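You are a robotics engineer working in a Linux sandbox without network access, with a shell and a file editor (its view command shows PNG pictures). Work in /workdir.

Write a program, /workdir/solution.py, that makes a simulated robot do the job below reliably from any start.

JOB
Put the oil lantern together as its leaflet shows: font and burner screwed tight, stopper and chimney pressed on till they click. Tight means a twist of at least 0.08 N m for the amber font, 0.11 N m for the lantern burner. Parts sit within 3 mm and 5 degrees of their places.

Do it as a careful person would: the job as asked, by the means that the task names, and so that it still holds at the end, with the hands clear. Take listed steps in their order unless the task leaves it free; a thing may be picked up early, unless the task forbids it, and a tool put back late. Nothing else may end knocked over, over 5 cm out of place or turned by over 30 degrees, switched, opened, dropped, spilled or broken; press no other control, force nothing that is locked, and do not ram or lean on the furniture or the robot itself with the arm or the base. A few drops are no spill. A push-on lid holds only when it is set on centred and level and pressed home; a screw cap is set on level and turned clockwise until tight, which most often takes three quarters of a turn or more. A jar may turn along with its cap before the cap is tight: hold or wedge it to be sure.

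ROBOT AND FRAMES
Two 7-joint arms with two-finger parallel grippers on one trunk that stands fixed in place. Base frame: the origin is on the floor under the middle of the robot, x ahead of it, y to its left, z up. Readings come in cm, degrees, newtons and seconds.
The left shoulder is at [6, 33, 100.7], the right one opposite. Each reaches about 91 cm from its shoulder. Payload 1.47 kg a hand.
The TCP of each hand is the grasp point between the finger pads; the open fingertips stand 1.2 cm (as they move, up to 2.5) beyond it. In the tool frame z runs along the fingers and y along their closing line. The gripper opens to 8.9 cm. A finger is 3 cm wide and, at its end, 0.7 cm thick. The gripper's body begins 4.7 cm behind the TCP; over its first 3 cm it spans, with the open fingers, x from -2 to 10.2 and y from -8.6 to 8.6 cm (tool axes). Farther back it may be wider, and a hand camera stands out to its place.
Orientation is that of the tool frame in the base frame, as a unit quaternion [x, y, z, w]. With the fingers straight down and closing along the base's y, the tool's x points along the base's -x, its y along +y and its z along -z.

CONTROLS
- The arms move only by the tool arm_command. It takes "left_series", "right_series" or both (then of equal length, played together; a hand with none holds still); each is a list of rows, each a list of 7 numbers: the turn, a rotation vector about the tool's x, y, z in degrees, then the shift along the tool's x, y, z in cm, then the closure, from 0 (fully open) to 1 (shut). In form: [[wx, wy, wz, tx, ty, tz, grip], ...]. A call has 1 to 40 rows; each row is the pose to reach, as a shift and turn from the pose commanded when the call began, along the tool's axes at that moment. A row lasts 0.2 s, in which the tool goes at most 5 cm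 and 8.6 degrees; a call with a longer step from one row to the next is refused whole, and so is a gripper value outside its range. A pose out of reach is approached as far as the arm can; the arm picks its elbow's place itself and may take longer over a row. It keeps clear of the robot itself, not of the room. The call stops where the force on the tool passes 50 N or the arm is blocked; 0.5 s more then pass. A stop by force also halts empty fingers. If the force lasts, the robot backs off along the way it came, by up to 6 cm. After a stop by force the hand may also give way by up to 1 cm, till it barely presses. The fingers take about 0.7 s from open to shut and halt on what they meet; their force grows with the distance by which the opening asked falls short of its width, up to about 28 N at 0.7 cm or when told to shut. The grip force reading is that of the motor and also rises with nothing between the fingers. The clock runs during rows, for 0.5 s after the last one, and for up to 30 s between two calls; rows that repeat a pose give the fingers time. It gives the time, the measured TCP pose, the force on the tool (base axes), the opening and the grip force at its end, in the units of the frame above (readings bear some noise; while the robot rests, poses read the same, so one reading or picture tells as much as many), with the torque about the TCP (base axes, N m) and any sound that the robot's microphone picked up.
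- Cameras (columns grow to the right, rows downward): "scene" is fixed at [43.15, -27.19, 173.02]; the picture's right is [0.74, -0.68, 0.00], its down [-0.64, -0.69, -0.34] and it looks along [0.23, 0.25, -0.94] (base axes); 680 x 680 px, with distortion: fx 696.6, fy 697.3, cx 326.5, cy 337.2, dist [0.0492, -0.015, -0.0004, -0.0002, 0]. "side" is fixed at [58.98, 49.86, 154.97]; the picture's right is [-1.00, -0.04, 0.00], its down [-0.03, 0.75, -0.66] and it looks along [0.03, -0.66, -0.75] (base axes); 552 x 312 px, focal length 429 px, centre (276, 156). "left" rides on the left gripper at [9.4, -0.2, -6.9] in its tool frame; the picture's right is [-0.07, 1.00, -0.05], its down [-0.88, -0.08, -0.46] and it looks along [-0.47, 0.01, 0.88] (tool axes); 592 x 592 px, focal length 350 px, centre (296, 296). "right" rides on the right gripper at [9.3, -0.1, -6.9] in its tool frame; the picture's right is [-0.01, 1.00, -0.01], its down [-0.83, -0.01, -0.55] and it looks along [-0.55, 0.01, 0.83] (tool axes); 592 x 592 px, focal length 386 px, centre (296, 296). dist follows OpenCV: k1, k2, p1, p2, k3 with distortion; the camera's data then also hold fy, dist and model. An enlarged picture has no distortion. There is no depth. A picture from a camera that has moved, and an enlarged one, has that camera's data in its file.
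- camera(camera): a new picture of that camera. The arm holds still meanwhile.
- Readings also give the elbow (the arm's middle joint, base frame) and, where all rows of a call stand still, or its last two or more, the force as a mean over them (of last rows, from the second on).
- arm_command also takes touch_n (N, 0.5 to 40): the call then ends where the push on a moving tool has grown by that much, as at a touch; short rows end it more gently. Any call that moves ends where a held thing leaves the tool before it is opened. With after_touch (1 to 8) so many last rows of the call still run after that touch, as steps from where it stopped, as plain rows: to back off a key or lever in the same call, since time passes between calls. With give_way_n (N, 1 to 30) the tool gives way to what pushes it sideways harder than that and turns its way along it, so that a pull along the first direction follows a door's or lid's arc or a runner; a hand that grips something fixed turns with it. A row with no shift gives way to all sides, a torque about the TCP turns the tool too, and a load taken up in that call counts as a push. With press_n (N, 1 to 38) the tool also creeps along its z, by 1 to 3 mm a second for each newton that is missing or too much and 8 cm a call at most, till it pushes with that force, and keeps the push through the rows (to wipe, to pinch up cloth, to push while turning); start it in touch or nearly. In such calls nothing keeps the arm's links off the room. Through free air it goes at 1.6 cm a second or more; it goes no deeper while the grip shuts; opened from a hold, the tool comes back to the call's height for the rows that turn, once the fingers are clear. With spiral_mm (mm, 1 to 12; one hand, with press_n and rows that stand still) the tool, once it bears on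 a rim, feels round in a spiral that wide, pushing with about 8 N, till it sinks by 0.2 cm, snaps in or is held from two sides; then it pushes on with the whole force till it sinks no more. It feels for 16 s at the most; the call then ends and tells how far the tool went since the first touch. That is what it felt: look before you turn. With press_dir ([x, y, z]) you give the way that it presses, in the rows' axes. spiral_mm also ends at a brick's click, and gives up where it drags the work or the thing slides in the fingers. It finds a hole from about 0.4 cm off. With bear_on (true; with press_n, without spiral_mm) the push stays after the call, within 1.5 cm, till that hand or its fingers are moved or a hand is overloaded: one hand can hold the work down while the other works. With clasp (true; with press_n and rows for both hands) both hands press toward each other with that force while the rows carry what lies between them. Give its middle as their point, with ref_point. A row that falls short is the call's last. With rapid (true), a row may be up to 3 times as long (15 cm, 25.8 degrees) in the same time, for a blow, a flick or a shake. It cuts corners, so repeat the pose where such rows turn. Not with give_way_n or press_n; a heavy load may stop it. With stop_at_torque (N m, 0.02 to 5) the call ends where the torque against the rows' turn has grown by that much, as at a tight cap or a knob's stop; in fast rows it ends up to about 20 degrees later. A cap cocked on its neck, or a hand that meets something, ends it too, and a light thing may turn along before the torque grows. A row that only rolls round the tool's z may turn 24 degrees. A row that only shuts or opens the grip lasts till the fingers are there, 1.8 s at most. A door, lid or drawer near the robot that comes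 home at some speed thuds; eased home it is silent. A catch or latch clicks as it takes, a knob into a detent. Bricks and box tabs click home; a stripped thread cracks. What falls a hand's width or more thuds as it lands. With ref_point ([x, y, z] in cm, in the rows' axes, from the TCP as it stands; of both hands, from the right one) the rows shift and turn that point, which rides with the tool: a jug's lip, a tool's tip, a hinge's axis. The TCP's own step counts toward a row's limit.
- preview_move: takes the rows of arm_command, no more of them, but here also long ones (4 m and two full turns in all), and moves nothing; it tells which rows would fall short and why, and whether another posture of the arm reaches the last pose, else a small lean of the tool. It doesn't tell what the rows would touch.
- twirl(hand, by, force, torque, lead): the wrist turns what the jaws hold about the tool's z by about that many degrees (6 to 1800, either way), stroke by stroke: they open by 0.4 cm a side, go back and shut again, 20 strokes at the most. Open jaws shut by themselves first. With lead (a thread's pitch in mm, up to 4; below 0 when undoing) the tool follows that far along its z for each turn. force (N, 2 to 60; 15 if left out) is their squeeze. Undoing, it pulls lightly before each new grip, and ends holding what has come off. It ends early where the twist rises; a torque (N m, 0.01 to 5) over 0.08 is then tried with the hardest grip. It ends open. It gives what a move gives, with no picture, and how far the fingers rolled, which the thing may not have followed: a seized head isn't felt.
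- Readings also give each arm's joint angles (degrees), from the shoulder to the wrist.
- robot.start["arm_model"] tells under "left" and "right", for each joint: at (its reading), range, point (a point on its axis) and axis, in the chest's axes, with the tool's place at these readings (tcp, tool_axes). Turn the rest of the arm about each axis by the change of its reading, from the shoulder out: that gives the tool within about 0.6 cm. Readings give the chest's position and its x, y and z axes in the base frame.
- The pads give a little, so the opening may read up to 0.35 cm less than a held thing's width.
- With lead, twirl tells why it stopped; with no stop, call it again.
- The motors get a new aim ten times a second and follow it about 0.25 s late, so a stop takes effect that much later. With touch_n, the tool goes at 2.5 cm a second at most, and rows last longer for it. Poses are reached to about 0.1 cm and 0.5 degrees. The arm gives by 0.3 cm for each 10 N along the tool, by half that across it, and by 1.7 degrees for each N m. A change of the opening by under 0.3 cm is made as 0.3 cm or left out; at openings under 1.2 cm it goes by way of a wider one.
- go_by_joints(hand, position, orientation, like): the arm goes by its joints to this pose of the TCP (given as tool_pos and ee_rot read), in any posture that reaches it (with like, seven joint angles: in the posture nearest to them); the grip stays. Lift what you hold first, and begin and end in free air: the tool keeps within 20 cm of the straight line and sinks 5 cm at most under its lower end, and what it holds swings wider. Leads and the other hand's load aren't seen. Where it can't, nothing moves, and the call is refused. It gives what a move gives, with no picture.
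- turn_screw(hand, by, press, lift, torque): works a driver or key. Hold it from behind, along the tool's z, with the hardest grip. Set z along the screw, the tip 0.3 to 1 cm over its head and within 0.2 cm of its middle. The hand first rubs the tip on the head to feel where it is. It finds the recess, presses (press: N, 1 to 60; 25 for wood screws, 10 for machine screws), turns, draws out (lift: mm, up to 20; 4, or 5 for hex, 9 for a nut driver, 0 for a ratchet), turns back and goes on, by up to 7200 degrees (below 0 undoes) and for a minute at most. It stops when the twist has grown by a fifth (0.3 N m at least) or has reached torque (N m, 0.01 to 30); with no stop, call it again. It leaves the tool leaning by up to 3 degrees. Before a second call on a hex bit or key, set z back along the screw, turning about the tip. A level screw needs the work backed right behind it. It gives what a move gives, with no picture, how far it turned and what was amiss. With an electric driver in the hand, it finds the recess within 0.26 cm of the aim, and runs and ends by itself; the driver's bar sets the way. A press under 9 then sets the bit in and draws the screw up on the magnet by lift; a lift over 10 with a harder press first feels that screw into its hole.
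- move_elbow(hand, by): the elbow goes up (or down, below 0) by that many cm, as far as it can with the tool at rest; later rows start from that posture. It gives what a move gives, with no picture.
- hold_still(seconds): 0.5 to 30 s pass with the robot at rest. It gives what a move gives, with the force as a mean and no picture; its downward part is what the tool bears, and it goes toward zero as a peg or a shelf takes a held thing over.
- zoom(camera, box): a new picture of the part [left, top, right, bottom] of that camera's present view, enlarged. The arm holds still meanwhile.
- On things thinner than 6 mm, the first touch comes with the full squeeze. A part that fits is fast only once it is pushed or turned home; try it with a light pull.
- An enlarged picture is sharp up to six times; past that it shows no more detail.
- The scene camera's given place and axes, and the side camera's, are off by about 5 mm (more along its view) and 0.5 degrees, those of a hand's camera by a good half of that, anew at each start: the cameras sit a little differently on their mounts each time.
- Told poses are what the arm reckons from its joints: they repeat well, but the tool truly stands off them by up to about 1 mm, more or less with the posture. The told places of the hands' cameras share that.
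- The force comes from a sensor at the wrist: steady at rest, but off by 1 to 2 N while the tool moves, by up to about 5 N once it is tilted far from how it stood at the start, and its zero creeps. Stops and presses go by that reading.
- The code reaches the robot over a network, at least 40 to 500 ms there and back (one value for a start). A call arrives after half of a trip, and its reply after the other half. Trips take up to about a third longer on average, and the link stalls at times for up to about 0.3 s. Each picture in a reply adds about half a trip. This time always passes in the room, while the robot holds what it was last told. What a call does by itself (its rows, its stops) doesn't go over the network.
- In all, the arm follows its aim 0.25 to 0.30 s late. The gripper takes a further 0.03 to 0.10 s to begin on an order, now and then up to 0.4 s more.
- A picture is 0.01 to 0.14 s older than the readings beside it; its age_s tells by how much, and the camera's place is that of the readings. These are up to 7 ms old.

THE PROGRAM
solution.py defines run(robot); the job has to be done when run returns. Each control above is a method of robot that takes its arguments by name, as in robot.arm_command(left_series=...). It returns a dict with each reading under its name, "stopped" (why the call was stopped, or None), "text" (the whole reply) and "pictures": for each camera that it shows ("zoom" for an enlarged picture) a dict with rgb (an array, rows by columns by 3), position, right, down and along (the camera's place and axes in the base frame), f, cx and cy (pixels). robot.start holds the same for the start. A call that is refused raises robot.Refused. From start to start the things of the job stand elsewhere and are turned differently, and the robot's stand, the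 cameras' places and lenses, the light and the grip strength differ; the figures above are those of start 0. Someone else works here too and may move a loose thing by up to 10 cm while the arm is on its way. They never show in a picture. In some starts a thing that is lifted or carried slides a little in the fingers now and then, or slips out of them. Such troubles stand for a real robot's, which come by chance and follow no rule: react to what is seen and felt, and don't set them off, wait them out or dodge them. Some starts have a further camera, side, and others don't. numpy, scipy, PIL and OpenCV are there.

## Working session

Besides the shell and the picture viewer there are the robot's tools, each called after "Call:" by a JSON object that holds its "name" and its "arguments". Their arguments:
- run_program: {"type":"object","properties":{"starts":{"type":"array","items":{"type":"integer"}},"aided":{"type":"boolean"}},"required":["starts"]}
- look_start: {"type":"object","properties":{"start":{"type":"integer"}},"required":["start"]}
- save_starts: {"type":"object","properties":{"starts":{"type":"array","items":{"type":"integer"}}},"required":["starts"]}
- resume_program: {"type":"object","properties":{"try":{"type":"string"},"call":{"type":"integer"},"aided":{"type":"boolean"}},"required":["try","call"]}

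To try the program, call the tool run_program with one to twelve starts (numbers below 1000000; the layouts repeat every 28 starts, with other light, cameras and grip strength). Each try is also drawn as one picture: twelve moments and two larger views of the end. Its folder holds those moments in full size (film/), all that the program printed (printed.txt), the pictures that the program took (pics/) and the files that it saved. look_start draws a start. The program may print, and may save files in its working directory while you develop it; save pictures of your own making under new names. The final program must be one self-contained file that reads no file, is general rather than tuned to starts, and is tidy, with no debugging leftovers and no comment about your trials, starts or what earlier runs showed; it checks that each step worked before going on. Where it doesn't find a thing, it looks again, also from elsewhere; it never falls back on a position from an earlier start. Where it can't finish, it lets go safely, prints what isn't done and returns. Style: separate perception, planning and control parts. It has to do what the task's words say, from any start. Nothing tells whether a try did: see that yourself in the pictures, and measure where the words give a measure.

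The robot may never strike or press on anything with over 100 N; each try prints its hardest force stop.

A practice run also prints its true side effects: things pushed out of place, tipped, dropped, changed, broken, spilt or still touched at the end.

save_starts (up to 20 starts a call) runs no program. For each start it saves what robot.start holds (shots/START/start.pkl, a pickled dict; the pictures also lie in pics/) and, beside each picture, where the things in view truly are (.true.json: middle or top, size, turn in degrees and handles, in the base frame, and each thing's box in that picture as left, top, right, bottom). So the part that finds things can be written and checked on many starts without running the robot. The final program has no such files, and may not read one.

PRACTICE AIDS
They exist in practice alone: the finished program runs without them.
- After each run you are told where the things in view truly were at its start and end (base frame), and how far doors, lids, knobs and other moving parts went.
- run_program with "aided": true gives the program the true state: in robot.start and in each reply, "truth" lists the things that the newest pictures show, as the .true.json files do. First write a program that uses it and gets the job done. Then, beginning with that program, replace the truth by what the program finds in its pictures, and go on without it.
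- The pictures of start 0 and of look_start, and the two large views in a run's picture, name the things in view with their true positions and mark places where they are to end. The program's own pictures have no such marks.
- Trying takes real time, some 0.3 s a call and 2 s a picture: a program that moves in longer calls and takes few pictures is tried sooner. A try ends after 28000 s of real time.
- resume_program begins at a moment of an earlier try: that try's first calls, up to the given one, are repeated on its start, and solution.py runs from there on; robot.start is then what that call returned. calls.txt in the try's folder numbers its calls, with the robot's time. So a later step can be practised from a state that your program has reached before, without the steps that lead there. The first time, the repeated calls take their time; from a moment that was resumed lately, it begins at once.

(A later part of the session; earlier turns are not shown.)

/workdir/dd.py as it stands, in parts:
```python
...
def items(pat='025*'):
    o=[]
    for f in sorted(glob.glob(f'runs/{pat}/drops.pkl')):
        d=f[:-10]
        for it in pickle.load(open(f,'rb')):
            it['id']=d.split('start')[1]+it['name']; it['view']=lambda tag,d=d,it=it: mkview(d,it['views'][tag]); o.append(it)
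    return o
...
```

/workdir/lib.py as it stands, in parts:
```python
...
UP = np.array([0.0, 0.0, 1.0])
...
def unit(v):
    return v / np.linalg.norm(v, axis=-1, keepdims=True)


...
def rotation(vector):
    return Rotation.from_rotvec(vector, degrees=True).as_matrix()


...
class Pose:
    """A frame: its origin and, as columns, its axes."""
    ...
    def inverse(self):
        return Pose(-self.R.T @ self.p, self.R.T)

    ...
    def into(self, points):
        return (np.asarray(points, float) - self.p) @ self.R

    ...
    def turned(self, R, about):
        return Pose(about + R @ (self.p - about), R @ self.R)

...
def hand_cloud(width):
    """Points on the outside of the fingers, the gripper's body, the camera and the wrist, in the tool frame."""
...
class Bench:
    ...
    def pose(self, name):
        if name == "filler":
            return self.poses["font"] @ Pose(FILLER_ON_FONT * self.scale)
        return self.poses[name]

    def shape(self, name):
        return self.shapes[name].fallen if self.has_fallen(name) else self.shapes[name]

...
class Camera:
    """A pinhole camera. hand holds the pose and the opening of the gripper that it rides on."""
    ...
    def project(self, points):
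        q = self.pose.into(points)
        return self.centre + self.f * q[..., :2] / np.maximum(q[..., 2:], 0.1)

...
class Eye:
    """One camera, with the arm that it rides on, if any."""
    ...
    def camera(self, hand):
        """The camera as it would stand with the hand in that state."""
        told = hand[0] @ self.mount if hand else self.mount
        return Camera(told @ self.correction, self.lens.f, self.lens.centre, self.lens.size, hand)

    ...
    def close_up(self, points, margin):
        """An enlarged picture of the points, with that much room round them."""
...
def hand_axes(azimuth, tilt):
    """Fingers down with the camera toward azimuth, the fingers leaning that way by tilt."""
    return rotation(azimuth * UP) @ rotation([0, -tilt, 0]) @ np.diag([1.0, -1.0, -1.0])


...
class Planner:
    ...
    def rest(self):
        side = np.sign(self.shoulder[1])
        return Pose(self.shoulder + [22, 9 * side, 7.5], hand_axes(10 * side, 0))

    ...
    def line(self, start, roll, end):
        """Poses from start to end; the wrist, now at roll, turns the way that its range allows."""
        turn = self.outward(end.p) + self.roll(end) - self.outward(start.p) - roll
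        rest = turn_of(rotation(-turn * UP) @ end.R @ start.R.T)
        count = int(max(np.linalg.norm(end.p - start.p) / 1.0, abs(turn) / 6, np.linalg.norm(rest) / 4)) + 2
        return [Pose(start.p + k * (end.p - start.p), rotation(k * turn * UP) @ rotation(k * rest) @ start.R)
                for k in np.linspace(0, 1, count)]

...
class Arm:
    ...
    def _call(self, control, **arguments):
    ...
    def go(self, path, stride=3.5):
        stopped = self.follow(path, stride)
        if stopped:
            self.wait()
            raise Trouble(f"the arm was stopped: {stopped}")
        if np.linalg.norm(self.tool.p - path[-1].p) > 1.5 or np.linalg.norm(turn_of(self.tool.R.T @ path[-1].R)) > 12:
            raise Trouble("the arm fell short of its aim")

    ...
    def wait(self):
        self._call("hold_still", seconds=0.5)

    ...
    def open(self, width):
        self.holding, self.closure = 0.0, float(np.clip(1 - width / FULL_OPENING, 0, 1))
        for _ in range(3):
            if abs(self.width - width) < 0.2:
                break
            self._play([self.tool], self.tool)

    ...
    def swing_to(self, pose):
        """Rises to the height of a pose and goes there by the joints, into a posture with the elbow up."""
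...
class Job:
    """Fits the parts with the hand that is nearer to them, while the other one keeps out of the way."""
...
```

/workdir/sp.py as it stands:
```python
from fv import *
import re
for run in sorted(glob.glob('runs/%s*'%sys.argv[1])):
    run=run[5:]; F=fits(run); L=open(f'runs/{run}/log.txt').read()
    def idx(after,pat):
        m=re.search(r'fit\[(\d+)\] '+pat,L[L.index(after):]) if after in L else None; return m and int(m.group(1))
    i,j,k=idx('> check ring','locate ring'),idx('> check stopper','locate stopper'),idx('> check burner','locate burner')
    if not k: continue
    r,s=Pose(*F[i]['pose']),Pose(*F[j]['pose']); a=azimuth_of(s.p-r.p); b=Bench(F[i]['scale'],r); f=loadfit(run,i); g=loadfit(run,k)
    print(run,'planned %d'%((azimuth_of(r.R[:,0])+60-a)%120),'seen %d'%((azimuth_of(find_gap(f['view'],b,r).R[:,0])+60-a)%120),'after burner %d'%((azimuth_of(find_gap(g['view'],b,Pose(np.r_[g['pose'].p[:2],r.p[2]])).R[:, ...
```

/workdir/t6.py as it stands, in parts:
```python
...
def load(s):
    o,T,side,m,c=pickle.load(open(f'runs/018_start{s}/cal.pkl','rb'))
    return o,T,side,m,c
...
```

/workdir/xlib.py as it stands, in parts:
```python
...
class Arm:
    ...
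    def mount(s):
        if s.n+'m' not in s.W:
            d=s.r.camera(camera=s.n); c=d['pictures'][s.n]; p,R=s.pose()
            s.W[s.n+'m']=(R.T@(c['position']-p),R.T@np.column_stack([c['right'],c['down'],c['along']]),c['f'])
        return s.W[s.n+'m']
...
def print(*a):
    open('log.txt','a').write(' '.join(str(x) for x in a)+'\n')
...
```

```bash
cd /workdir && cat src/e_eyes.py; cat dev.py; cat af; cat build
```

```text
def find_gap(view, bench, ring):
    """The ring's pose with its x axis midway between two spokes."""
    ring = facing(ring, 0.0)
    spokes = np.linspace(2.3, 3.3, 12)[:, None, None] * heading(np.arange(360.0)) + 0.2 * UP
    band = sample(view.smooth, view.project(ring.out(spokes * bench.scale))).mean(0)
    contrast = np.linalg.norm(band - ndimage.median_filter(band, (25, 1), mode="wrap"), axis=1)
    contrast = np.sqrt(ndimage.uniform_filter1d(contrast, 7, mode="wrap").clip(0))
    return facing(ring, contrast.reshape(3, 120).sum(0).argmax() + 60.0)


def find_filler(view, bench, font):
    """The font's pose with its x axis to the filler, which may have the stopper in it; or None."""
    name, height = ("stopper", PARTS["stopper"].seat) if "stopper" in bench.lantern else ("filler", 0.0)
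    guesses = [facing(font, a) @ Pose((FILLER_ON_FONT + height * UP) * bench.scale) for a in range(0, 360, 6)]
    filler, share = fit_pose(view, bench.shapes[name], guesses, 0.18, 0.15, others=[(bench.shapes["font"], font)])
    return facing(font, azimuth_of(facing(font, 0).into(filler.p))) if share > SURE_SHARE else None


def find_any_way_up(views, bench, name, near):
    """The pose of a part from several views of a point near its middle, or None."""
    shape = bench.shapes[name]
    others = bench.bodies(without=bench.along_with(name))
    pose, share = any_pose(views, shape.fallen, near, others)
    if name == "wick" and pose.axis @ (views[0].hand[0].axis + views[-1].hand[0].axis) > 0:
        pose = pose.turned(rotation(180 * pose.R[:, 0]), pose.out(shape.middle))
    guesses = [Pose(near - shape.middle), pose.turned(swing(pose.axis, UP), pose.out(2 * shape.middle))]
    standing, standing_share = best_of(refine_pose(views, shape, start, 0.5, 0.01, others)
                                       for start in likely_poses(views[0], shape, guesses, 1.0, others))
    if standing_share > max(SURE_SHARE, share - 0.1 * (pose.lean < 5)):
        pose, share = standing, standing_share
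    if share < (SURE_SHARE if shape.opaque else GLASS_SHARE) or not bench.may_lie(name, pose):
        return None
    return with_turn(views[0], bench, name, facing(pose, azimuth_of(pose.axis)))


def with_turn(view, bench, name, pose):
    """The pose with its x axis where it belongs, for the parts that aren't round."""
    if name == "ring":
        return find_gap(view, bench, pose)
    if name == "font":
        return find_filler(view, bench, pose) or facing(pose, azimuth_of(bench.poses.get(name, pose).R[:, 0]))
    return pose


def solve_mount(sightings):
    """How a hand camera truly sits, the joints' offsets, the kit's scale and the ring's place.

    Each sighting holds the joints' axes, the camera's told pose and the pose in its frame of a
    level ring of scale 1.
    """
    def errors(x):
        correction = Pose(x[:3], rotation(x[3:6]))
        rings = [misreading(axes, x[6:13]) @ told @ correction @ Pose(seen.p * x[13], seen.R)
                 for axes, told, seen in sightings]
        return np.concatenate([x[:3] / 0.4, x[3:6] / 0.5, x[6:13] / 0.15,
                               *[np.r_[(ring.p - x[14:]) / 0.02, ring.axis[:2] / 0.0015] for ring in rings]])
    _, told, seen = sightings[0]
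    fit = least_squares(errors, np.r_[np.zeros(13), 1.0, told.out(seen.p)], loss="soft_l1", f_scale=2.0)
    if abs(fit.fun).max() > 6:
        raise Lost("the sightings of the shade ring disagree")
    return Pose(fit.x[:3], rotation(fit.x[3:6])), fit.x[6:13], fit.x[13], fit.x[14:]


class Eye:
    """One camera, with the arm that it rides on, if any."""

    def __init__(self, robot, name, arm=None):
        self.robot, self.name, self.arm = robot, name, arm
        self.correction = Pose(np.zeros(3))
        self.lens = View(robot.start["pictures"][name], self.correction)
        self.mount = arm.tool.inverse() @ self.lens.told if arm else self.lens.told
        self.white = None

    def hand(self):
        return (self.arm.tool, self.arm.width) if self.arm else None

    def view(self, picture):
        return View(picture, self.correction, self.hand(), self.arm.error if self.arm else Pose(np.zeros(3)))

    def camera(self, hand):
        """The camera as it would stand with the hand in that state."""
        told = hand[0] @ self.mount if hand else self.mount
        return Camera(told @ self.correction, self.lens.f, self.lens.centre, self.lens.size, hand)

    def whole(self):
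        view = self.view(self.robot.camera(camera=self.name)["pictures"][self.name])
        if self.white is None:
            pixels = view.rgb.reshape(-1, 3)
            self.white = np.median(pixels[pixels.min(1) >= np.percentile(pixels.min(1), 95)], axis=0)
        return view

    def close_up(self, points, margin):
        """An enlarged picture of the points, with that much room round them."""
        camera = self.camera(self.hand())
        uv = camera.project(points).clip(0, camera.size)
        side = np.ptp(uv, axis=0).max() + 2 * margin * camera.pixels_per_cm(points.mean(0))
        side = int(np.clip(side, camera.size.min() / 6 + 1, camera.size.min()))
        corner = np.clip((uv.min(0) + uv.max(0) - side) / 2, 0, camera.size - side).astype(int)
        reply = self.robot.zoom(camera=self.name, box=[*corner.tolist(), *(corner + side).tolist()])
        return self.view(reply["pictures"]["zoom"])

    def picture_of(self, shape, pose, margin):
        return self.close_up(pose.out(shape.edges(UP)[0]), margin)

    def spot_ring(self, low, high, levels):
        """Roughly where a ring of scale 1 stands, on a table at one of those levels."""
        overview = Overview(self.whole(), low, high, 0.2, self.white)
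        found = [one for level in levels for one in overview.candidates("ring", 1.0, level, 1)]
        return max(found, key=lambda one: one[1])[0]

    def sight_ring(self, shape, place, span, depth):
        """The view and the pose of a ring near place, whose distance is known only to that share."""
        view = self.picture_of(shape, Pose(place), span + 0.3)
        guesses = [Pose(place + k * (place - view.pose.p)) for k in np.arange(-depth, depth + 1e-6, 0.01)]
        ring, share = fit_pose(view, shape, guesses, span, rise=2.0, lean=3.0)
        if share < SURE_SHARE:
            raise Lost("the shade ring is not to be seen")
        return view, refine_pose([view], shape, ring, 2.0, 3.0, ())[0]

    def align(self, bench):
        """Corrects this camera's place by the ring, whose place is known."""
        view, ring = self.sight_ring(bench.shapes["ring"], bench.poses["ring"].p, 3.0, 0.03)
        self.correction = self.correction.shifted((bench.poses["ring"].p - ring.p) @ view.told.R)

    def confirm(self, bench, name, place, span=0.6):
        """The pose of a part that seems to stand at place, and the share of its edges that show."""
        shape = bench.shapes[name]
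        view = self.close_up(place + shape.skin(), span + 0.3)
        pose, share = fit_pose(view, shape, [Pose(place)], span)
        pose.p[2] = place[2]
        return with_turn(view, bench, name, pose), share

    def survey(self, bench, names, low, high):
        """Seeks upright parts in a rectangle of the table, notes their poses and returns those not found."""
        wide, near, missing = Overview(self.whole(), low, high, 0.2, self.white), None, list(names)
        for name in sorted((name for name in LOOKS if name in names), key=lambda name: name not in bench.lantern[1:]):
            overview = wide
            if bench.shapes[name].radius < SMALL:
                centre = bench.holder or bench.poses.get("burner")
                if centre is None:
                    continue
                overview = near = near or Overview(self.close_up(centre.p[None], 19), centre.p - 19, centre.p + 19,
                                                   0.07, self.white)
            fits = []
            for place in overview.places(bench, name, missing)[:6]:
                fits.append(self.confirm(bench, name, place))
                if fits[-1][1] > CLEAR_SHARE:
                    break
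            pose, share = best_of(fits)
            if share > SURE_SHARE:
                bench.note(name, pose)
                missing.remove(name)
        return missing

    def glance(self, bench):
        """Notes the larger things that show at a new place; hidden ones are taken to stand where they did."""
        view = self.whole()
        for name in bench.things():
            if name in bench.poses and bench.shapes[name].radius > SMALL and not bench.has_fallen(name):
                old = bench.poses[name].p
                for place in Overview(view, old - 18, old + 18, 0.2, self.white).places(bench, name, [])[:1]:
                    if 1.5 < flat(place - old) < 12:
                        pose, share = self.confirm(bench, name, place)
                        if share > SURE_SHARE:
                            bench.note(name, pose)

    def leads(self, bench, name, place):
        """Points round a place at which a part may lie, any way up; the likeliest first."""
        shape, others = bench.shapes[name].fallen, bench.bodies(without=bench.along_with(name))
        middle = np.r_[place[:2], bench.ground(name, place) + min(shape.radius, shape.height / 2)]
        points = Sieve(self.close_up(middle[None], 12 + shape.extent), shape, middle, others).places()[:5]
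        fits = [any_pose([self.close_up(point[None], 1.3 * shape.extent + 0.3)], shape, point, others)
                for point in points]
        return [pose.out(shape.middle) for pose, share in sorted(fits, key=lambda fit: -fit[1]) if share > LIKELY_SHARE]

    def locate(self, bench, name, span, held=(), lean=0.01, rise=0.07, with_filler=False):
        """The exact pose of a part that is within span of where it is thought to be."""
        shape, guess = bench.shape(name), bench.pose(name)
        view = self.picture_of(shape, guess, span + (2.4 if name == "font" and not held else 0.3))
        others = [body for body in bench.bodies() if body[0] is not shape] + list(held)
        pose, share = fit_pose(view, shape, [guess], span, rise, lean, others)
        if share < SURE_SHARE:
            raise Lost(f"the {name} is not where it was")
        if name == "ring" and name not in bench.lantern:
            return find_gap(view, bench, pose)
        turned = find_filler(view, bench, pose) if name == "font" and not held else None
        if with_filler and not turned:
            raise Lost("the font's filler is not to be seen")
        return turned or pose

    def held(self, bench, name, grip):
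        """The pose in the tool frame of a part that was held as in grip, but may have slid."""
        shape, tool = bench.shapes[name], self.arm.tool
        guess, pads = tool @ grip, tool.out(fingertip(self.arm.width) * UP)
        view = self.picture_of(shape, guess, 0.9)
        pose, share = fit_pose(view, shape, [guess], 0.3, lean=3.0)
        free, free_share = refine_pose([view], shape, pose, 1.0, 3.0, ())
        if abs(free.p[2] - guess.p[2]) > 0.15 and free_share > share + 0.03:
            pose, share = free, free_share
        droops, slides = (range(-18, 19, 2), [0.0]) if PARTS[name].aside else ([0], np.arange(-0.4, 1.7, 0.2))
        for enough, pitches in ((0.72, [0]), (0.6, range(-24, 25, 4))):
            if share < enough:
                guesses = [guess.turned(rotation(tool.R @ [droop, pitch, 0]), pads).shifted(-slide * UP)
                           for droop, pitch, slide in itertools.product(droops, pitches, slides)]
                slid, slid_share = fit_pose(view, shape, guesses, 0.35, rise=1.0, lean=5.0)
                if slid_share > share + 0.03:
                    pose, share = slid, slid_share
        if share < SURE_SHARE:
            raise Lost(f"the {name} can't be made out in the hand")
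        return tool.inverse() @ pose


# ---- development log (not part of the final program)
import pickle as _pk, traceback as _tb, time as _time, zlib as _z
_S = dict(n=0, fits=[], job=None, T={})
def _log(*a):
    with np.printoptions(precision=2, suppress=True, linewidth=200):
        open('log.txt', 'a').write(' '.join(('%.2f' % x) if isinstance(x, (float, np.floating)) else str(x) for x in a) + '\n')
class _Robot:
    def __init__(s, r): s.r = r; s.start = r.start; s.Refused = r.Refused
    def __getattr__(s, k):
        def f(**a):
            _S['n'] += 1
            d = getattr(s.r, k)(**a)
            for t in d.get('truth') or []:
                o = _S['T'].get(t['name']); _S['T'][t['name']] = t
                if o is None or np.abs(np.subtract(o['centre'], t['centre'])).max() > .15 or abs(o['tilt'] - t['tilt']) > 1:
                    if 'peg l' not in t['name']: _log('      TRUE', t['name'], t['centre'], 'tilt', t['tilt'], 'z', t['foot_top_z'])
            return d
        return f
_oc = Arm._call
def _call(s, c, **a):
    try: return _oc(s, c, **a)
    finally:
        r = s.reply; rows = a.get(s.side + '_series')
        ex = [l for l in r['text'].split('\n') if not l.startswith(('left_', 'right_', 'chest', 't:', 'right joints', 'left joints'))]
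        who = [f.name for f in _tb.extract_stack()[:-1] if f.name not in ('w', '_play', 'follow', 'go', 'run', '_run', 'fit', '<module>')][-2:]
        _log('    #%d' % _S['n'], r['t'], '/'.join(who), len(rows) if rows else '', s.tool.p, 'F', s.push.round(1), 'M', s.twist, 'w', s.width, 'q', ' '.join('%d' % x for x in s._reading('joint angles')), ' '.join(ex)[:200])
Arm._call = _call
def _wrap(cls, k, show=None):
    o = getattr(cls, k)
    def w(s, *a, **kw):
        if cls is Job: _S['job'] = s; _log('>', k, *[x for x in a if isinstance(x, str)], *[x[-1] for x in a if isinstance(x, list)], *[x.p for x in a if isinstance(x, Pose)])
        try: r = o(s, *a, **kw)
        except Exception as e:
            if not hasattr(e, 'logged'): e.logged = 1; _log('!!', k, type(e).__name__, e, '' if isinstance(e, Trouble) else _tb.format_exc())
            raise
        if show: show(s, r, *a)
        return r
    setattr(cls, k, w)
for _k in 'get_bearings survey face take move_lantern set_on screw press_home check fit reach_down recover put_back stand_up draw_out make_room search'.split():
    if hasattr(Job, _k): _wrap(Job, _k)
_wrap(Arm, 'tighten', lambda s, r, *a: _log('  TIGHT', r, s.twist))
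_wrap(Eye, 'locate')
_og = Eye.glance
def _gl(s, b):
    o = dict(b.poses); n = _S['n']; _og(s, b)
    for k in o:
        if flat(o[k].p - b.poses[k].p) > 0: _log('!! GLANCE', k, o[k].p, b.poses[k].p)
Eye.glance = _gl
_wrap(Job, 'insert', lambda s, r, n, home, *a: _log('  INSERT', n, r, 'left', s.arm.tool.p - home.p - PARTS[n].short * s.bench.scale * UP, 'F', s.arm.push))
_wrap(Job, 'calibrate', lambda s, r, *a: _log('  CAL', s.arm.side, '%.4f' % r.scale, r.poses['ring'].p, s.eye.correction.p, turn_of(s.eye.correction.R)))
_wrap(Planner, 'transfer', lambda s, r, b, n, *a: _log('  plan', n, 'cost', r.cost, 'tilt %d' % round(180 - r.pick.lean), 'roll %d %d' % (s.roll(r.pick), s.roll(r.place)), 'slack', s.slack(r.pick), s.slack(r.place), 'sweep', r.sweep))
_wrap(Eye, 'held', lambda s, r, b, n, g: _log('  HELD', n, r.p - g.p, turn_of(r.R @ g.R.T)))
def _ang(P, t):
    a, s, u = t.axis @ rotation(P.outward(t.p) * UP); return '%d/%d/%d' % (np.degrees(np.arctan2(a, -u)), np.degrees(np.arcsin(s)), P.roll(t))
_wrap(Righting, 'plan', lambda s, r: _log('  RIGHT', s.name, 'cost', r.cost, _ang(s.planner, r.pick), _ang(s.planner, r.place), 'goal', r.goal.p, 'lean', r.goal.lean, 'grip', (r.place.inverse() @ r.goal).p))
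_oa = any_pose
def any_pose(views, shape, near, others):
    pose, share = _oa(views, shape, near, others)
    _log('  ANY%d fit[%d]' % (len(views), len(_S['fits'])), _nm(shape), 'share', share, pose.out(shape.middle), 'near', near, 'lean', pose.lean, 'az', azimuth_of(pose.axis))
    for v in views: _keep(v, shape, [Pose(near)], 0, 0, 0, others, pose, share, 'any')
    return pose, share
_nm = lambda sh: min(KIT, key=lambda n: abs(np.log(np.max(KIT[n]['section'], 0) / [sh.radius, sh.height])).sum() + abs(len(KIT[n]['section']) - len(sh.section)))
def _keep(view, shape, guesses, span, rise, lean, others, pose, share, by):
    P = lambda p: (p.p.copy(), p.R)
    _S['fits'].append(dict(crc=_z.crc32(view.rgb.tobytes()), cam=P(view.pose), f=view.f, c=view.centre, hand=view.hand and (P(view.hand[0]), view.hand[1]), name=_nm(shape), fallen=shape.fallen is shape, scale=shape.radius / np.max(KIT[_nm(shape)]['section'], 0)[0], by=by,
        guesses=[P(g) for g in guesses], span=span, rise=rise, lean=lean, others=[(_nm(s), P(p)) for s, p in others], pose=P(pose), share=share))
_of = fit_pose
def fit_pose(view, shape, guesses, span, rise=0.07, lean=0.01, others=(), **kw):
    pose, share = _of(view, shape, guesses, span, rise, lean, others, **kw)
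    g = guesses[len(guesses) // 2]
    _log('  fit[%d]' % len(_S['fits']), _tb.extract_stack()[-2].name, _nm(shape), 'share', share, pose.p, 'd', pose.p - g.p, 'lean', pose.lean)
    _keep(view, shape, guesses, span, rise, lean, others, pose, share, _tb.extract_stack()[-2].name)
    return pose, share
_os = solve_mount
def solve_mount(x):
    r = _os(x)
    if r: _log('  residuals', np.array([np.linalg.norm((misreading(a, r[1]) @ t @ r[0] @ Pose(s.p * r[2], s.R)).p - r[3]) for a, t, s in x]), 'dq', r[1])
    else: _log('!! solve_mount disagrees')
    return r
_run = run
def run(robot):
    t = _time.process_time()
    try: _run(_Robot(robot))
    except Exception: _log('!! CRASH', _tb.format_exc())
    _log('END done', [n for n in list(PARTS)[1:] if n not in _S['job'].to_do], 'cpu', _time.process_time() - t)
    _pk.dump(_S['fits'], open('fits.pkl', 'wb'))
#!/bin/bash
# af RUN_START 'pattern' N [regex]: log after first match of pattern
f=/workdir/runs/${1/_/_start}/log.txt; n=$(grep -nE "$2" $f | head -1 | cut -d: -f1)
tail -n +$((n-4)) $f | grep -E "${4:-!!|RIGHT|ANY2|TRUE|plan|^> (stand_up|draw_out|search|move_lantern|set_on)}" | sed -E 's/ +/ /g' | cut -c1-${W:-140} | head -$3
#!/bin/bash
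# build [final]: lib.py = the program; solution.py = program (+ dev log unless final)
cd /workdir; cat src/[a-z]_*.py > lib.py
if [ "$1" = final ]; then cp lib.py solution.py; else cat lib.py dev.py > solution.py; fi
if [ "$1" = inj ]; then cat e_inj.py >> solution.py; echo "$2" >> solution.py; fi
python3 -c "import solution"
```

```bash
cd /workdir && ls runs/029_start6; grep -n "reach_down Trouble" runs/029_start6/log.txt | head -3; n=$(grep -n "reach_down Trouble" runs/029_start6/log.txt | head -1 | cut -d: -f1); sed -n "$((n-22)),$((n+2))p" runs/029_start6/log.txt | cut -c1-330
```

```text
calls.txt
film
film.png
fits.pkl
log.txt
pics
printed.txt
solution.py
517:!! reach_down Trouble the fingers met something on their way down 
556:!! reach_down Trouble the fingers met something on their way down 
598:!! reach_down Trouble the fingers met something on their way down 
    #357 749.30 insert/settle 8 [ 62.54 -10.06  93.35] F [-0.3  0.3 -0. ] M 0.01 w 1.89 q 15 29 9 83 -5 67 2 
      TRUE round wick [62.6, -10.0, 88.0] tilt 0 z [86.8, 89.2]
    #358 758.00 insert/lower 40 [ 62.51 -10.05  90.6 ] F [-0.1 -0.   0.2] M 0.01 w 1.89 q 15 30 9 86 -5 64 2 
    #359 759.70 insert/lower 5 [ 62.52 -10.07  90.49] F [-0.5 -0.3  1.8] M 0.01 w 1.89 q 15 30 9 86 -5 63 2 
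  INSERT wick True left [ 0.   -0.02 -0.04] F [-0.49 -0.33  1.81]
    #360 760.80 let_go/open 1 [ 62.54 -10.09  90.38] F [-0.1 -0.1  0.6] M 0.01 w 2.80 q 15 30 9 86 -5 63 2 
    #361 763.10 let_go/rise 8 [ 62.55 -10.08  93.33] F [-0.1  0.   0. ] M 0.01 w 2.80 q 15 29 9 83 -5 67 2 
> check wick
  fit[93] locate wick share 0.91 [ 62.57 -10.04  86.81] d [-0.02  0.    0.03] lean 0.06
> fit spreader
> set_on spreader
> take spreader
    #363 764.80 take/open 1 [ 62.55 -10.08  93.33] F [-0.  -0.  -0.1] M 0.01 w 2.48 q 15 29 9 83 -5 67 2 
  plan spreader cost 0.23 tilt 0 roll -3 0 slack 12.86 9.02 sweep 0
    #365 768.30 _travel/travel 12 [55.76 -0.43 87.09] F [ 0.1 -0.1 -0.1] M 0.01 w 2.48 q 22 29 12 93 -7 57 7 
  fit[94] locate spreader share 0.87 [55.84 -0.41 74.18] d [-0.02  0.03 -0.  ] lean 0.00
  plan spreader cost 0.23 tilt 0 roll -3 0 slack 12.86 9.02 sweep 0
> reach_down [55.84 -0.41 78.09]
    #368 770.20 _travel/travel 3 [55.85 -0.44 86.53] F [ 0.2 -0.1  0. ] M 0.01 w 2.48 q 22 30 12 93 -7 57 7 
    #369 772.30 reach_down/lower 21 [55.78 -0.44 84.14] F [-0.5 -0.   0.7] M -0.01 w 2.48 q 23 32 12 94 -8 54 8 stopped in row 7 (right hand): the force on the tool changed by as much as was asked; the commanded pose now lies on the row's line, as far along as the tool got
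    #370 773.50 lower/wait  [55.8  -0.43 84.15] F [-0.2  0.1  0.3] M 0.01 w 2.48 q 23 32 12 94 -8 54 8 
    #371 775.50 take/reach_down 7 [55.88 -0.42 86.61] F [0.  0.1 0.1] M 0.01 w 2.48 q 22 30 12 93 -7 57 7 
!! reach_down Trouble the fingers met something on their way down 
> put_back
    #372 777.70 let_go/rise 7 [55.88 -0.44 87.  ] F [0.1 0.1 0.2] M 0.01 w 2.48 q 22 30 12 93 -7 58 7 
```

```bash
cd /workdir
cat > e_sil.py <<'EOF'

import pickle
def run(robot):
    job = Job(robot)
    (L, eL, pL), (R, eR, pR) = job.hands
    out = []
    # right hand hangs before the left hand's camera
    L.swing_to(pL.rest())
    target = np.array([50., -8, 100])
    R.swing_to(Pose(target, hand_axes(0, 0)))
    # left camera looks along -y, level
    cam = Pose(target + [0, 34, 8], np.array([[-1., 0, 0], [0, 0, -1], [0, -1, 0]]).T)
    cam = cam.turned(rotation([25, 0, 0]), target + [0, 0, 8]) if False else cam
    tool = cam @ eL.mount.inverse()
    print(tool)
    try:
        L._call("go_by_joints", hand="left", position=tool.p.tolist(), orientation=Rotation.from_matrix(tool.R).as_quat().tolist())
    except Exception as e: print(e)
    for az, ws in ((0, [2.5]), (-45, [2.5]), (-90, [0, 2.5, 4.5, 6.5, 8.87])):
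        R.go([Pose(target, hand_axes(az, 0))])
        for w in ws:
            R.open(w)
            d = robot.camera(camera="left")
            p = d["pictures"]["left"]
            out.append(dict(pic={k: v for k, v in p.items()}, p=R.tool.p, R=R.tool.R, w=R.width))
    pickle.dump(out, open("sil.pkl", "wb"))
EOF
./build && cat lib.py e_sil.py > solution.py && sed -n 1,75p src/c_edges.py
```

```text
# ----------------------------------------------------------------------------------------
# Perception
# ----------------------------------------------------------------------------------------

FEWEST_EDGES = 25
GLASS_SHARE = 0.26
LIKELY_SHARE = 0.35
SURE_SHARE = 0.5
CLEAR_SHARE = 0.7
SMALL = 1.5
FINE = (0.12, 0.1, 0.07, 0.05, 0.04, 0.03, 0.03)


@dataclass
class Camera:
    """A pinhole camera. hand holds the pose and the opening of the gripper that it rides on."""
    pose: Pose
    f: float
    centre: np.ndarray
    size: np.ndarray
    hand: tuple = None

    def project(self, points):
        q = self.pose.into(points)
        return self.centre + self.f * q[..., :2] / np.maximum(q[..., 2:], 0.1)

    def shows(self, points, margin=4):
        uv = self.project(points)
        return np.all((uv >= margin) & (uv <= self.size - 1 - margin), axis=-1)

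    def ray(self, uv):
        return self.pose.R @ unit(np.r_[uv - self.centre, self.f])

    def pixels_per_cm(self, point):
        return self.f / max(self.pose.into(point)[2], 1.0)

    def outline(self, points, tangents):
        """Pixels and unit normals of points on edges."""
        uv = self.project(points)
        along = unit(self.project(points + 0.01 * tangents) - uv + 1e-12)
        return uv, np.stack([-along[..., 1], along[..., 0]], -1)

    def unhidden(self, points, bodies):
        """Which points show past the bodies, which are pairs of shape and pose."""
        seen = np.ones(len(points), bool)
        depth = np.arange(0.26, 5.5, 0.04) ** 2
        rays = points[:, None] + depth[None, :, None] * unit(self.pose.p - points)[:, None]
        spread = np.linalg.norm(points - points.mean(0), axis=1).max()
        for shape, pose in bodies:
            if shape.opaque and flat(pose.into(rays.mean(0))).min() < shape.radius + spread:
                seen &= ~shape.contains(pose.into(rays)).any(1)
        return seen

    def visible_edges(self, shape, pose, others=()):
        """The edges of a part that show past itself, other bodies and the camera's own hand."""
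        points, tangents = shape.edges(pose.into(self.pose.p))
        seen = self.shows(pose.out(points)) & self.unhidden(pose.out(points), [(shape, pose), *others])
        if self.hand is not None:
            tool, width = self.hand
            seen &= ~fingers_hide(tool.into(self.pose.p), tool.into(pose.out(points)), width)
        return points[seen], tangents[seen]


class View(Camera):
    """A picture with the camera that took it; error is the arm's misreading, correction that of the mount."""

    def __init__(self, picture, correction, hand=None, error=Pose(np.zeros(3))):
        axes = np.column_stack([picture["right"], picture["down"], picture["along"]])
        self.told = Pose(np.array(picture["position"], float), Rotation.from_matrix(axes).as_matrix())
        self.rgb = np.asarray(picture["rgb"])
        super().__init__(error @ self.told @ correction, picture["f"], np.array([picture["cx"], picture["cy"]]) - 0.5,
                         np.array(self.rgb.shape[1::-1]), hand)
        if picture.get("dist") is not None:
            ideal = np.array([[self.f, 0, self.centre[0]], [0, self.f, self.centre[1]], [0, 0, 1]])
```

Call:
{"name": "run_program", "arguments": {"starts": [6], "aided": true}}

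```text
start 6: the program ran to its end; ended at 30 s after 22 calls; force stops 0; side effects: none; picture: runs/030_start6/film.png
truly, at the start (base frame, cm): lantern foot middle [73.1, -7.6, 76.0], turned -77.0 degrees; shade ring middle [58.9, -10.9, 75.6], turned -107.0 degrees; round wick middle [55.6, 4.2, 75.9], turned -143.0 degrees; flame spreader middle [55.8, -0.5, 75.4], turned 36.0 degrees; opal shade middle [72.3, -28.7, 77.9], turned -90.0 degrees; amber font middle [76.8, 10.6, 77.3], turned 144.0 degrees; filler stopper middle [56.5, 14.1, 75.0], turned 14.0 degrees; lantern burner middle [55.9, 8.8, 76.8], turned -93.0 degrees; glass chimney middle [61.2, -22.4, 80.3], turned 152.0 degrees; burner holder middle [56.2, 6.8, 74.2], turned -93.0 degrees; red peg light middle [59.2, 23.1, 76.0], turned 129.0 degrees; blue peg light middle [61.7, 19.9, 76.0], turned 129.0 degrees; yellow peg light middle [62.0, 25.4, 76.0], turned 129.0 degrees; red peg light middle [64.5, 22.2, 76.0], turned 129.0 degrees; red peg light middle [64.8, 27.7, 76.0], turned 129.0 degrees; yellow peg light middle [67.3, 24.5, 76.0], turned 129.0 degrees
truly, at the end (base frame, cm): lantern foot middle [73.1, -7.6, 76.0], turned -77.0 degrees; shade ring middle [58.9, -10.9, 75.6], turned -107.0 degrees; round wick middle [55.6, 4.2, 75.9], turned -143.0 degrees; flame spreader middle [55.8, -0.5, 75.4], turned 36.0 degrees; opal shade middle [72.3, -28.7, 77.9], turned -90.0 degrees; amber font middle [76.8, 10.6, 77.3], turned 144.0 degrees; filler stopper middle [56.5, 14.1, 75.0], turned 14.0 degrees; lantern burner middle [55.9, 8.8, 76.8], turned -93.0 degrees; glass chimney middle [61.2, -22.4, 80.3], turned 152.0 degrees; burner holder middle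 [56.2, 6.8, 74.2], turned -93.0 degrees; blue peg light middle [61.7, 19.9, 76.0], turned 129.0 degrees; red peg light middle [59.2, 23.1, 76.0], turned 129.0 degrees; red peg light middle [64.5, 22.2, 76.0], turned 129.0 degrees; yellow peg light middle [62.0, 25.4, 76.0], turned 129.0 degrees; yellow peg light middle [67.3, 24.5, 76.0], turned 129.0 degrees
Pose(p=array([ 50.77107119,  16.30091756, 102.99386885]), R=array([[-0.03986144, -0.99918889,  0.00571198],
       [ 0.45678528, -0.02330653, -0.88927162],
       [ 0.88868345, -0.0328385 ,  0.45734381]]))
the robot refused a move: it found no way there; nothing moved
```

```bash
cd /workdir && cat > e_sil.py <<'EOF'

import pickle
def run(robot):
    job = Job(robot)
    (L, eL, pL), (R, eR, pR) = job.hands
    side = Eye(robot, "side")
    out = []
    L.swing_to(pL.rest())
    target = np.array([52., 5, 108])
    R.swing_to(Pose(target, hand_axes(60, 0)))
    A = hand_axes(85, 40)
    for roll, ws in ((0, [0, 2.5, 4.5, 8.87]), (45, [2.5]), (90, [2.5])):
        R.go([Pose(target, A @ rotation(roll * UP))])
        for w in ws:
            R.open(w); R.wait()
            v = side.close_up(R.tool.out([[0, 0, -9.]]), 16)
            out.append(dict(rgb=v.rgb, cp=v.pose.p, cR=v.pose.R, f=v.f, c=v.centre, p=R.tool.p, R=R.tool.R, w=R.width))
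    pickle.dump(out, open("sil.pkl", "wb"))
EOF
cat lib.py e_sil.py > solution.py
```

```text
(no output)
```

Call:
{"name": "run_program", "arguments": {"starts": [6], "aided": true}}

```text
start 6: the program ran to its end; ended at 36 s after 25 calls; force stops 0; side effects: none; picture: runs/031_start6/film.png
truly, at the start (base frame, cm): lantern foot middle [73.1, -7.6, 76.0], turned -77.0 degrees; shade ring middle [58.9, -10.9, 75.6], turned -107.0 degrees; round wick middle [55.6, 4.2, 75.9], turned -143.0 degrees; flame spreader middle [55.8, -0.5, 75.4], turned 36.0 degrees; opal shade middle [72.3, -28.7, 77.9], turned -90.0 degrees; amber font middle [76.8, 10.6, 77.3], turned 144.0 degrees; filler stopper middle [56.5, 14.1, 75.0], turned 14.0 degrees; lantern burner middle [55.9, 8.8, 76.8], turned -93.0 degrees; glass chimney middle [61.2, -22.4, 80.3], turned 152.0 degrees; burner holder middle [56.2, 6.8, 74.2], turned -93.0 degrees; red peg light middle [59.2, 23.1, 76.0], turned 129.0 degrees; blue peg light middle [61.7, 19.9, 76.0], turned 129.0 degrees; yellow peg light middle [62.0, 25.4, 76.0], turned 129.0 degrees; red peg light middle [64.5, 22.2, 76.0], turned 129.0 degrees; red peg light middle [64.8, 27.7, 76.0], turned 129.0 degrees; yellow peg light middle [67.3, 24.5, 76.0], turned 129.0 degrees
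truly, at the end (base frame, cm): lantern foot middle [73.1, -7.6, 76.0], turned -77.0 degrees; shade ring middle [58.9, -10.9, 75.6], turned -107.0 degrees; round wick middle [55.6, 4.2, 75.9], turned -143.0 degrees; flame spreader middle [55.8, -0.5, 75.4], turned 36.0 degrees; opal shade middle [72.3, -28.7, 77.9], turned -90.0 degrees; amber font middle [76.8, 10.6, 77.3], turned 144.0 degrees; filler stopper middle [56.5, 14.1, 75.0], turned 14.0 degrees; lantern burner middle [55.9, 8.8, 76.8], turned -93.0 degrees; glass chimney middle [61.2, -22.4, 80.3], turned 152.0 degrees; burner holder middle [56.2, 6.8, 74.2], turned -93.0 degrees; blue peg light middle [61.7, 19.9, 76.0], turned 129.0 degrees; red peg light middle [59.2, 23.1, 76.0], turned 129.0 degrees; red peg light middle [64.5, 22.2, 76.0], turned 129.0 degrees; yellow peg light middle [62.0, 25.4, 76.0], turned 129.0 degrees; yellow peg light middle [67.3, 24.5, 76.0], turned 129.0 degrees; red peg light middle [64.8, 27.7, 76.0], turned 129.0 degrees
```

```bash
cd /workdir && cat > sil.py <<'EOF'
import pickle, sys
from lib import *
D = pickle.load(open('runs/031_start6/sil.pkl','rb'))
ims=[]
for i,d in enumerate(D):
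    cam = Camera(Pose(d['cp'],d['cR']), d['f'], d['c'], np.array(d['rgb'].shape[1::-1]))
    tool = Pose(d['p'], d['R'])
    eye = tool.into(cam.pose.p)
    # rectify onto the plane through tool z that faces the camera
    u = unit(np.cross(UP, eye*[1,1,0]))
    S=22
    a = np.arange(-12,12,1/S); z = np.arange(-24,4,1/S)
    P = a[None,:,None]*u + z[:,None,None]*UP
    uv = cam.project(tool.out(P)).astype(np.float32)
    im = cv2.remap(d['rgb'], uv[...,0], uv[...,1], cv2.INTER_CUBIC)
    im = (255*(im/255.)**0.6).astype(np.uint8)
    pts = hand_cloud(d['w'])
    n = unit(eye*[1,1,0])
    t = (eye@n)/((eye-pts)@n)
    q = eye + t[:,None]*(pts-eye)
    for x,y in zip((q@u+12)*S,(q[:,2]+24)*S): cv2.circle(im,(int(x),int(y)),0,(255,0,0),-1)
    for k in range(-12,12,2): cv2.line(im,(int((k+12)*S),0),(int((k+12)*S),6),(0,255,0))
    for k in range(-24,4,2): cv2.putText(im,str(k),(0,int((k+24)*S)+4),0,0.35,(0,255,0))
    cv2.putText(im,'w %.1f eye %s'%(d['w'],eye.round()),(60,600),0,0.5,(0,255,0))
    ims.append(im)
cv2.imwrite('v/a.png', np.vstack([np.hstack(ims[:3]),np.hstack(ims[3:])])[...,::-1])
EOF
python3 sil.py
```

```text
(no output)
```

View /workdir/v/a.png

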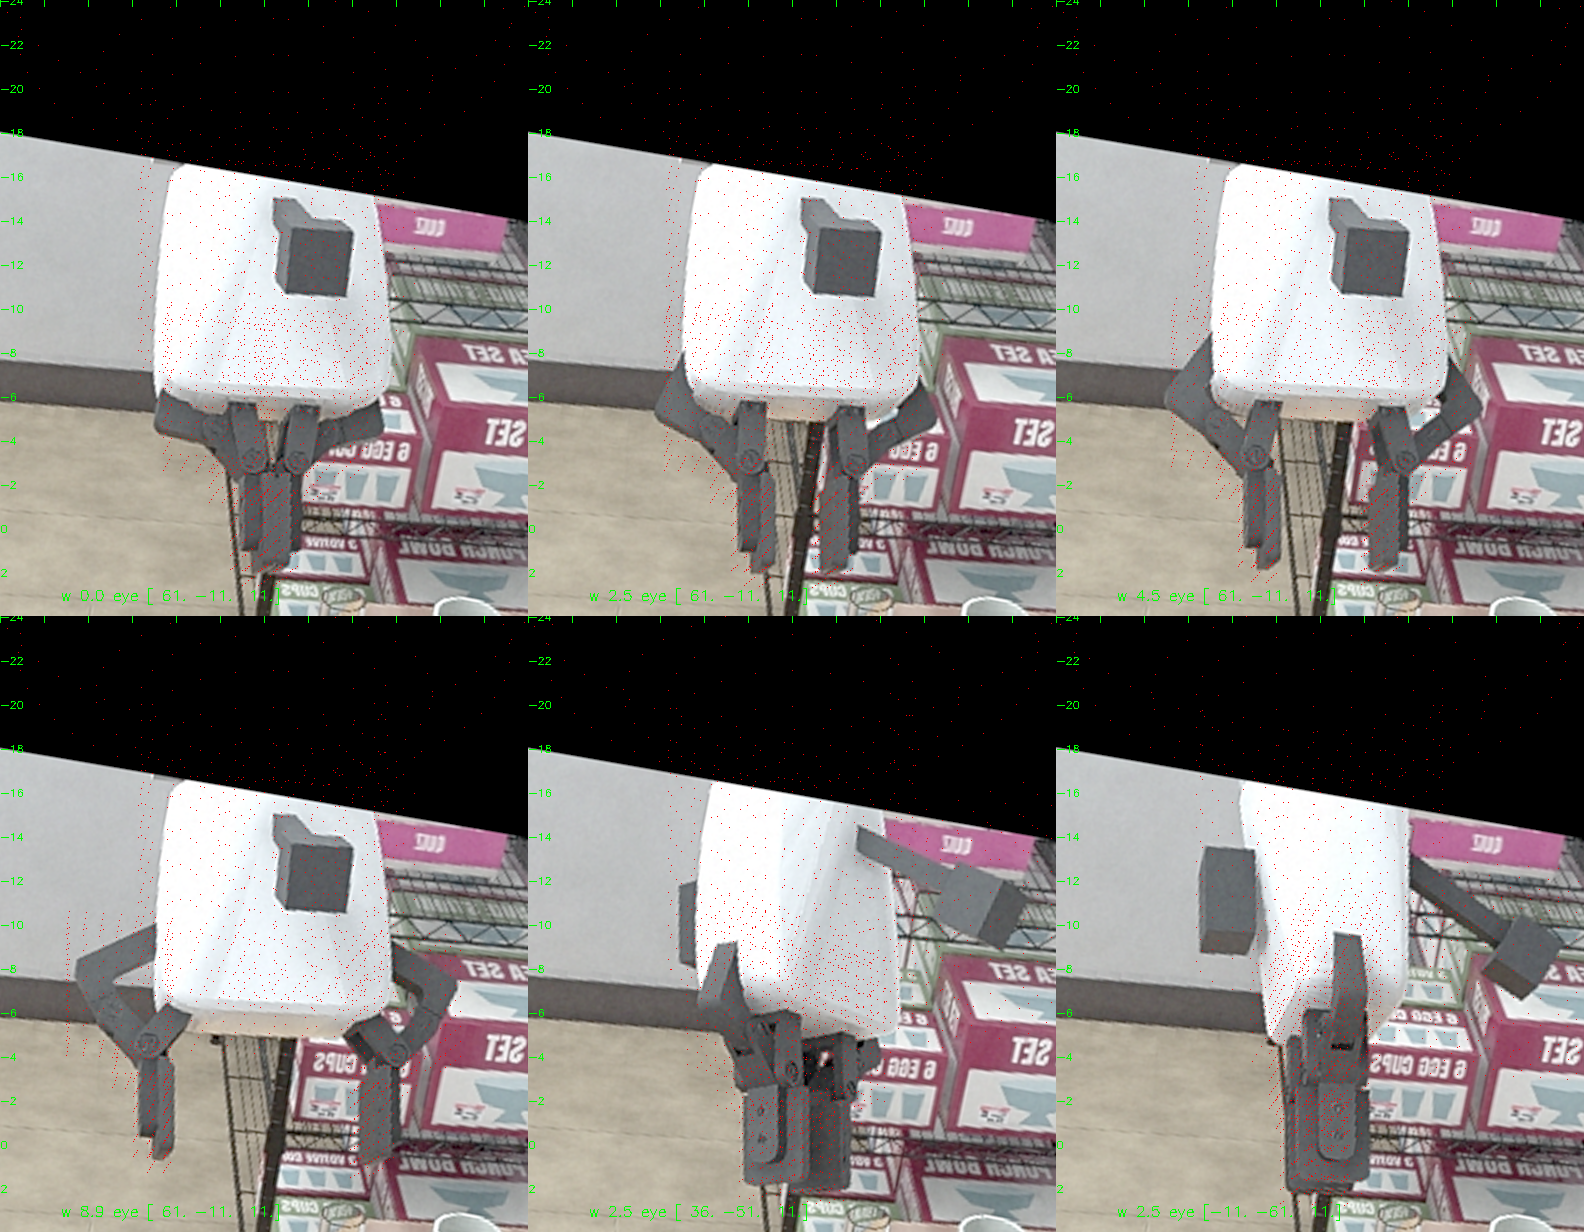

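```bash
cd /workdir && W=170 ./af 029_3 'INJECT chimney' 12 . ; echo; W=170 ./af 029_15 'INJECT chimney' 12 . ; grep -l "pop" runs/029_*/log.txt; python3 sp.py 029; for s in 2 4 11 17; do W=150 ./af 029_$s 'INJECT chimney' 8 'TRUE glass|INJECT|RIGHT'; done
```

```text
 TRUE glass chimney [59.0, -24.3, 87.9] tilt 0 z [81.5, 94.2]
 #406 876.00 set_on/_travel 10 [ 58.99 -24.24 94.3 ] F [-0.1 0.2 -0.5] M 0.00 w 3.21 q 6 14 3 103 0 63 0 
 TRUE glass chimney [-991.9, -672.0, -6004.7] tilt 134 z [-6011.4, -5997.9]
 #407 877.40 set_on/_travel 3 [ 60.2 -22.16 99.79] F [-0.1 -0. 0. ] M 0.00 w 4.20 q 8 15 3 92 -1 72 2 heard: crash
!! INJECT chimney 0.22
!! set_on Slipped injected 
> put_back
 #408 878.70 let_go/rise 3 [ 60.2 -22.17 99.78] F [-0.2 -0.1 -0.1] M 0.00 w 4.20 q 8 15 3 92 -1 72 2 
> survey chimney
 #409 880.10 _travel/travel 3 [ 60.21 -22.17 99.78] F [-0.2 -0.1 -0.1] M 0.00 w 4.20 q 8 15 3 92 -1 72 2 
 #410 884.50 _travel/travel 18 [ 27.98 -41.97 108.16] F [-0.2 -0.2 -0.3] M -0.01 w 4.20 q -6 -48 -9 136 -7 91 -2 
 #411 885.80 park/swing_to [ 28.01 -41.99 108.22] F [ 0.3 -0. 0. ] M -0.01 w 4.20 q -23 -47 0 136 0 91 -12 

 TRUE glass chimney [55.3, -26.6, 91.9] tilt 0 z [85.5, 98.4]
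 #397 802.80 set_on/_travel 11 [ 55.3 -26.59 98.52] F [ 0.1 0.2 -1. ] M 0.01 w 3.17 q 1 4 5 108 0 67 -2 
 TRUE glass chimney [43.0, -42.3, 55.4] tilt 142 z [48.3, 62.4]
 #398 804.10 set_on/_travel 3 [ 56.95 -24.1 103.45] F [ 0.3 0. -0.3] M 0.01 w 4.21 q 3 7 7 96 -1 75 0 heard: thud
!! INJECT chimney 0.32
!! set_on Slipped injected 
> put_back
 TRUE glass chimney [-1032.9, -586.6, -5996.5] tilt 65 z [-6002.7, -5990.3]
 #399 805.40 let_go/rise 3 [ 56.92 -24.09 103.46] F [ 0.2 0. -0.1] M 0.01 w 4.21 q 3 7 7 96 -1 75 0 heard: crash
> survey chimney
 #400 806.70 _travel/travel 3 [ 56.93 -24.09 103.46] F [ 0.2 0. -0.2] M 0.01 w 4.21 q 3 7 7 96 -1 75 0 
 #401 810.60 _travel/travel 16 [ 28.01 -42.07 108.22] F [ 0.2 0.1 -0. ] M 0.01 w 4.21 q -11 -47 -6 136 -5 91 -5 
029_start11 planned 60 seen 60 after burner 53 tighten steps 9
029_start15 planned 57 seen 59 after burner 12 tighten steps 8
029_start17 planned 60 seen 60 after burner 11 tighten steps 9
029_start2 planned 71 seen 71 after burner 61 tighten steps 10
029_start3 planned 59 seen 59 after burner 59 tighten steps 3
029_start4 planned 85 seen 86 after burner 83 tighten steps 8
029_start6 planned 60 seen 59 after burner 56 tighten steps 9
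029_start8 planned 72 seen 68 after burner 66 tighten steps 6
 TRUE glass chimney [48.0, 1.8, 91.3] tilt 0 z [84.6, 98.0]
 TRUE glass chimney [47.9, 1.6, 80.2] tilt 1 z [73.4, 87.0]
!! INJECT chimney 0.35
 TRUE glass chimney [47.9, 1.8, 80.1] tilt 0 z [73.4, 86.8]
 TRUE glass chimney [47.9, 1.8, 81.1] tilt 0 z [74.4, 87.8]
 TRUE glass chimney [58.5, 1.9, 98.9] tilt 0 z [92.2, 105.6]
 TRUE glass chimney [58.7, 1.9, 94.8] tilt 0 z [88.1, 101.5]
 TRUE glass chimney [58.7, 1.9, 93.6] tilt 0 z [86.9, 100.3]
 TRUE glass chimney [58.5, -26.5, 91.3] tilt 0 z [84.8, 97.9]
 TRUE glass chimney [58.3, -26.5, 80.6] tilt 0 z [74.0, 87.1]
!! INJECT chimney 0.39
 TRUE glass chimney [58.4, -26.6, 81.5] tilt 0 z [75.0, 88.1]
 TRUE glass chimney [65.3, -19.1, 98.9] tilt 0 z [92.4, 105.5]
 TRUE glass chimney [65.5, -19.2, 94.9] tilt 0 z [88.3, 101.4]
 TRUE glass chimney [65.5, -19.2, 93.7] tilt 0 z [87.1, 100.2]
 TRUE glass chimney [54.8, -17.4, 88.9] tilt 0 z [82.3, 95.5]
 TRUE glass chimney [54.8, -17.4, 80.5] tilt 0 z [73.9, 87.1]
!! INJECT chimney 0.21
 TRUE glass chimney [54.8, -17.4, 81.5] tilt 0 z [74.9, 88.1]
 TRUE glass chimney [62.8, -10.5, 98.9] tilt 0 z [92.3, 105.5]
 TRUE glass chimney [63.0, -10.5, 94.9] tilt 0 z [88.3, 101.5]
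 TRUE glass chimney [63.0, -10.4, 93.7] tilt 0 z [87.1, 100.3]
!! INJECT shade 0.31
 TRUE glass chimney [58.0, -26.6, 90.7] tilt 0 z [84.4, 97.1]
 TRUE glass chimney [58.1, -26.6, 80.4] tilt 0 z [74.1, 86.7]
!! INJECT chimney 0.38
 TRUE glass chimney [58.0, -26.6, 81.3] tilt 0 z [75.0, 87.7]
 TRUE glass chimney [65.5, -19.4, 98.1] tilt 0 z [91.8, 104.4]
 TRUE glass chimney [65.6, -19.4, 94.2] tilt 0 z [87.9, 100.5]
 TRUE glass chimney [65.6, -19.4, 93.0] tilt 0 z [86.7, 99.3]
```

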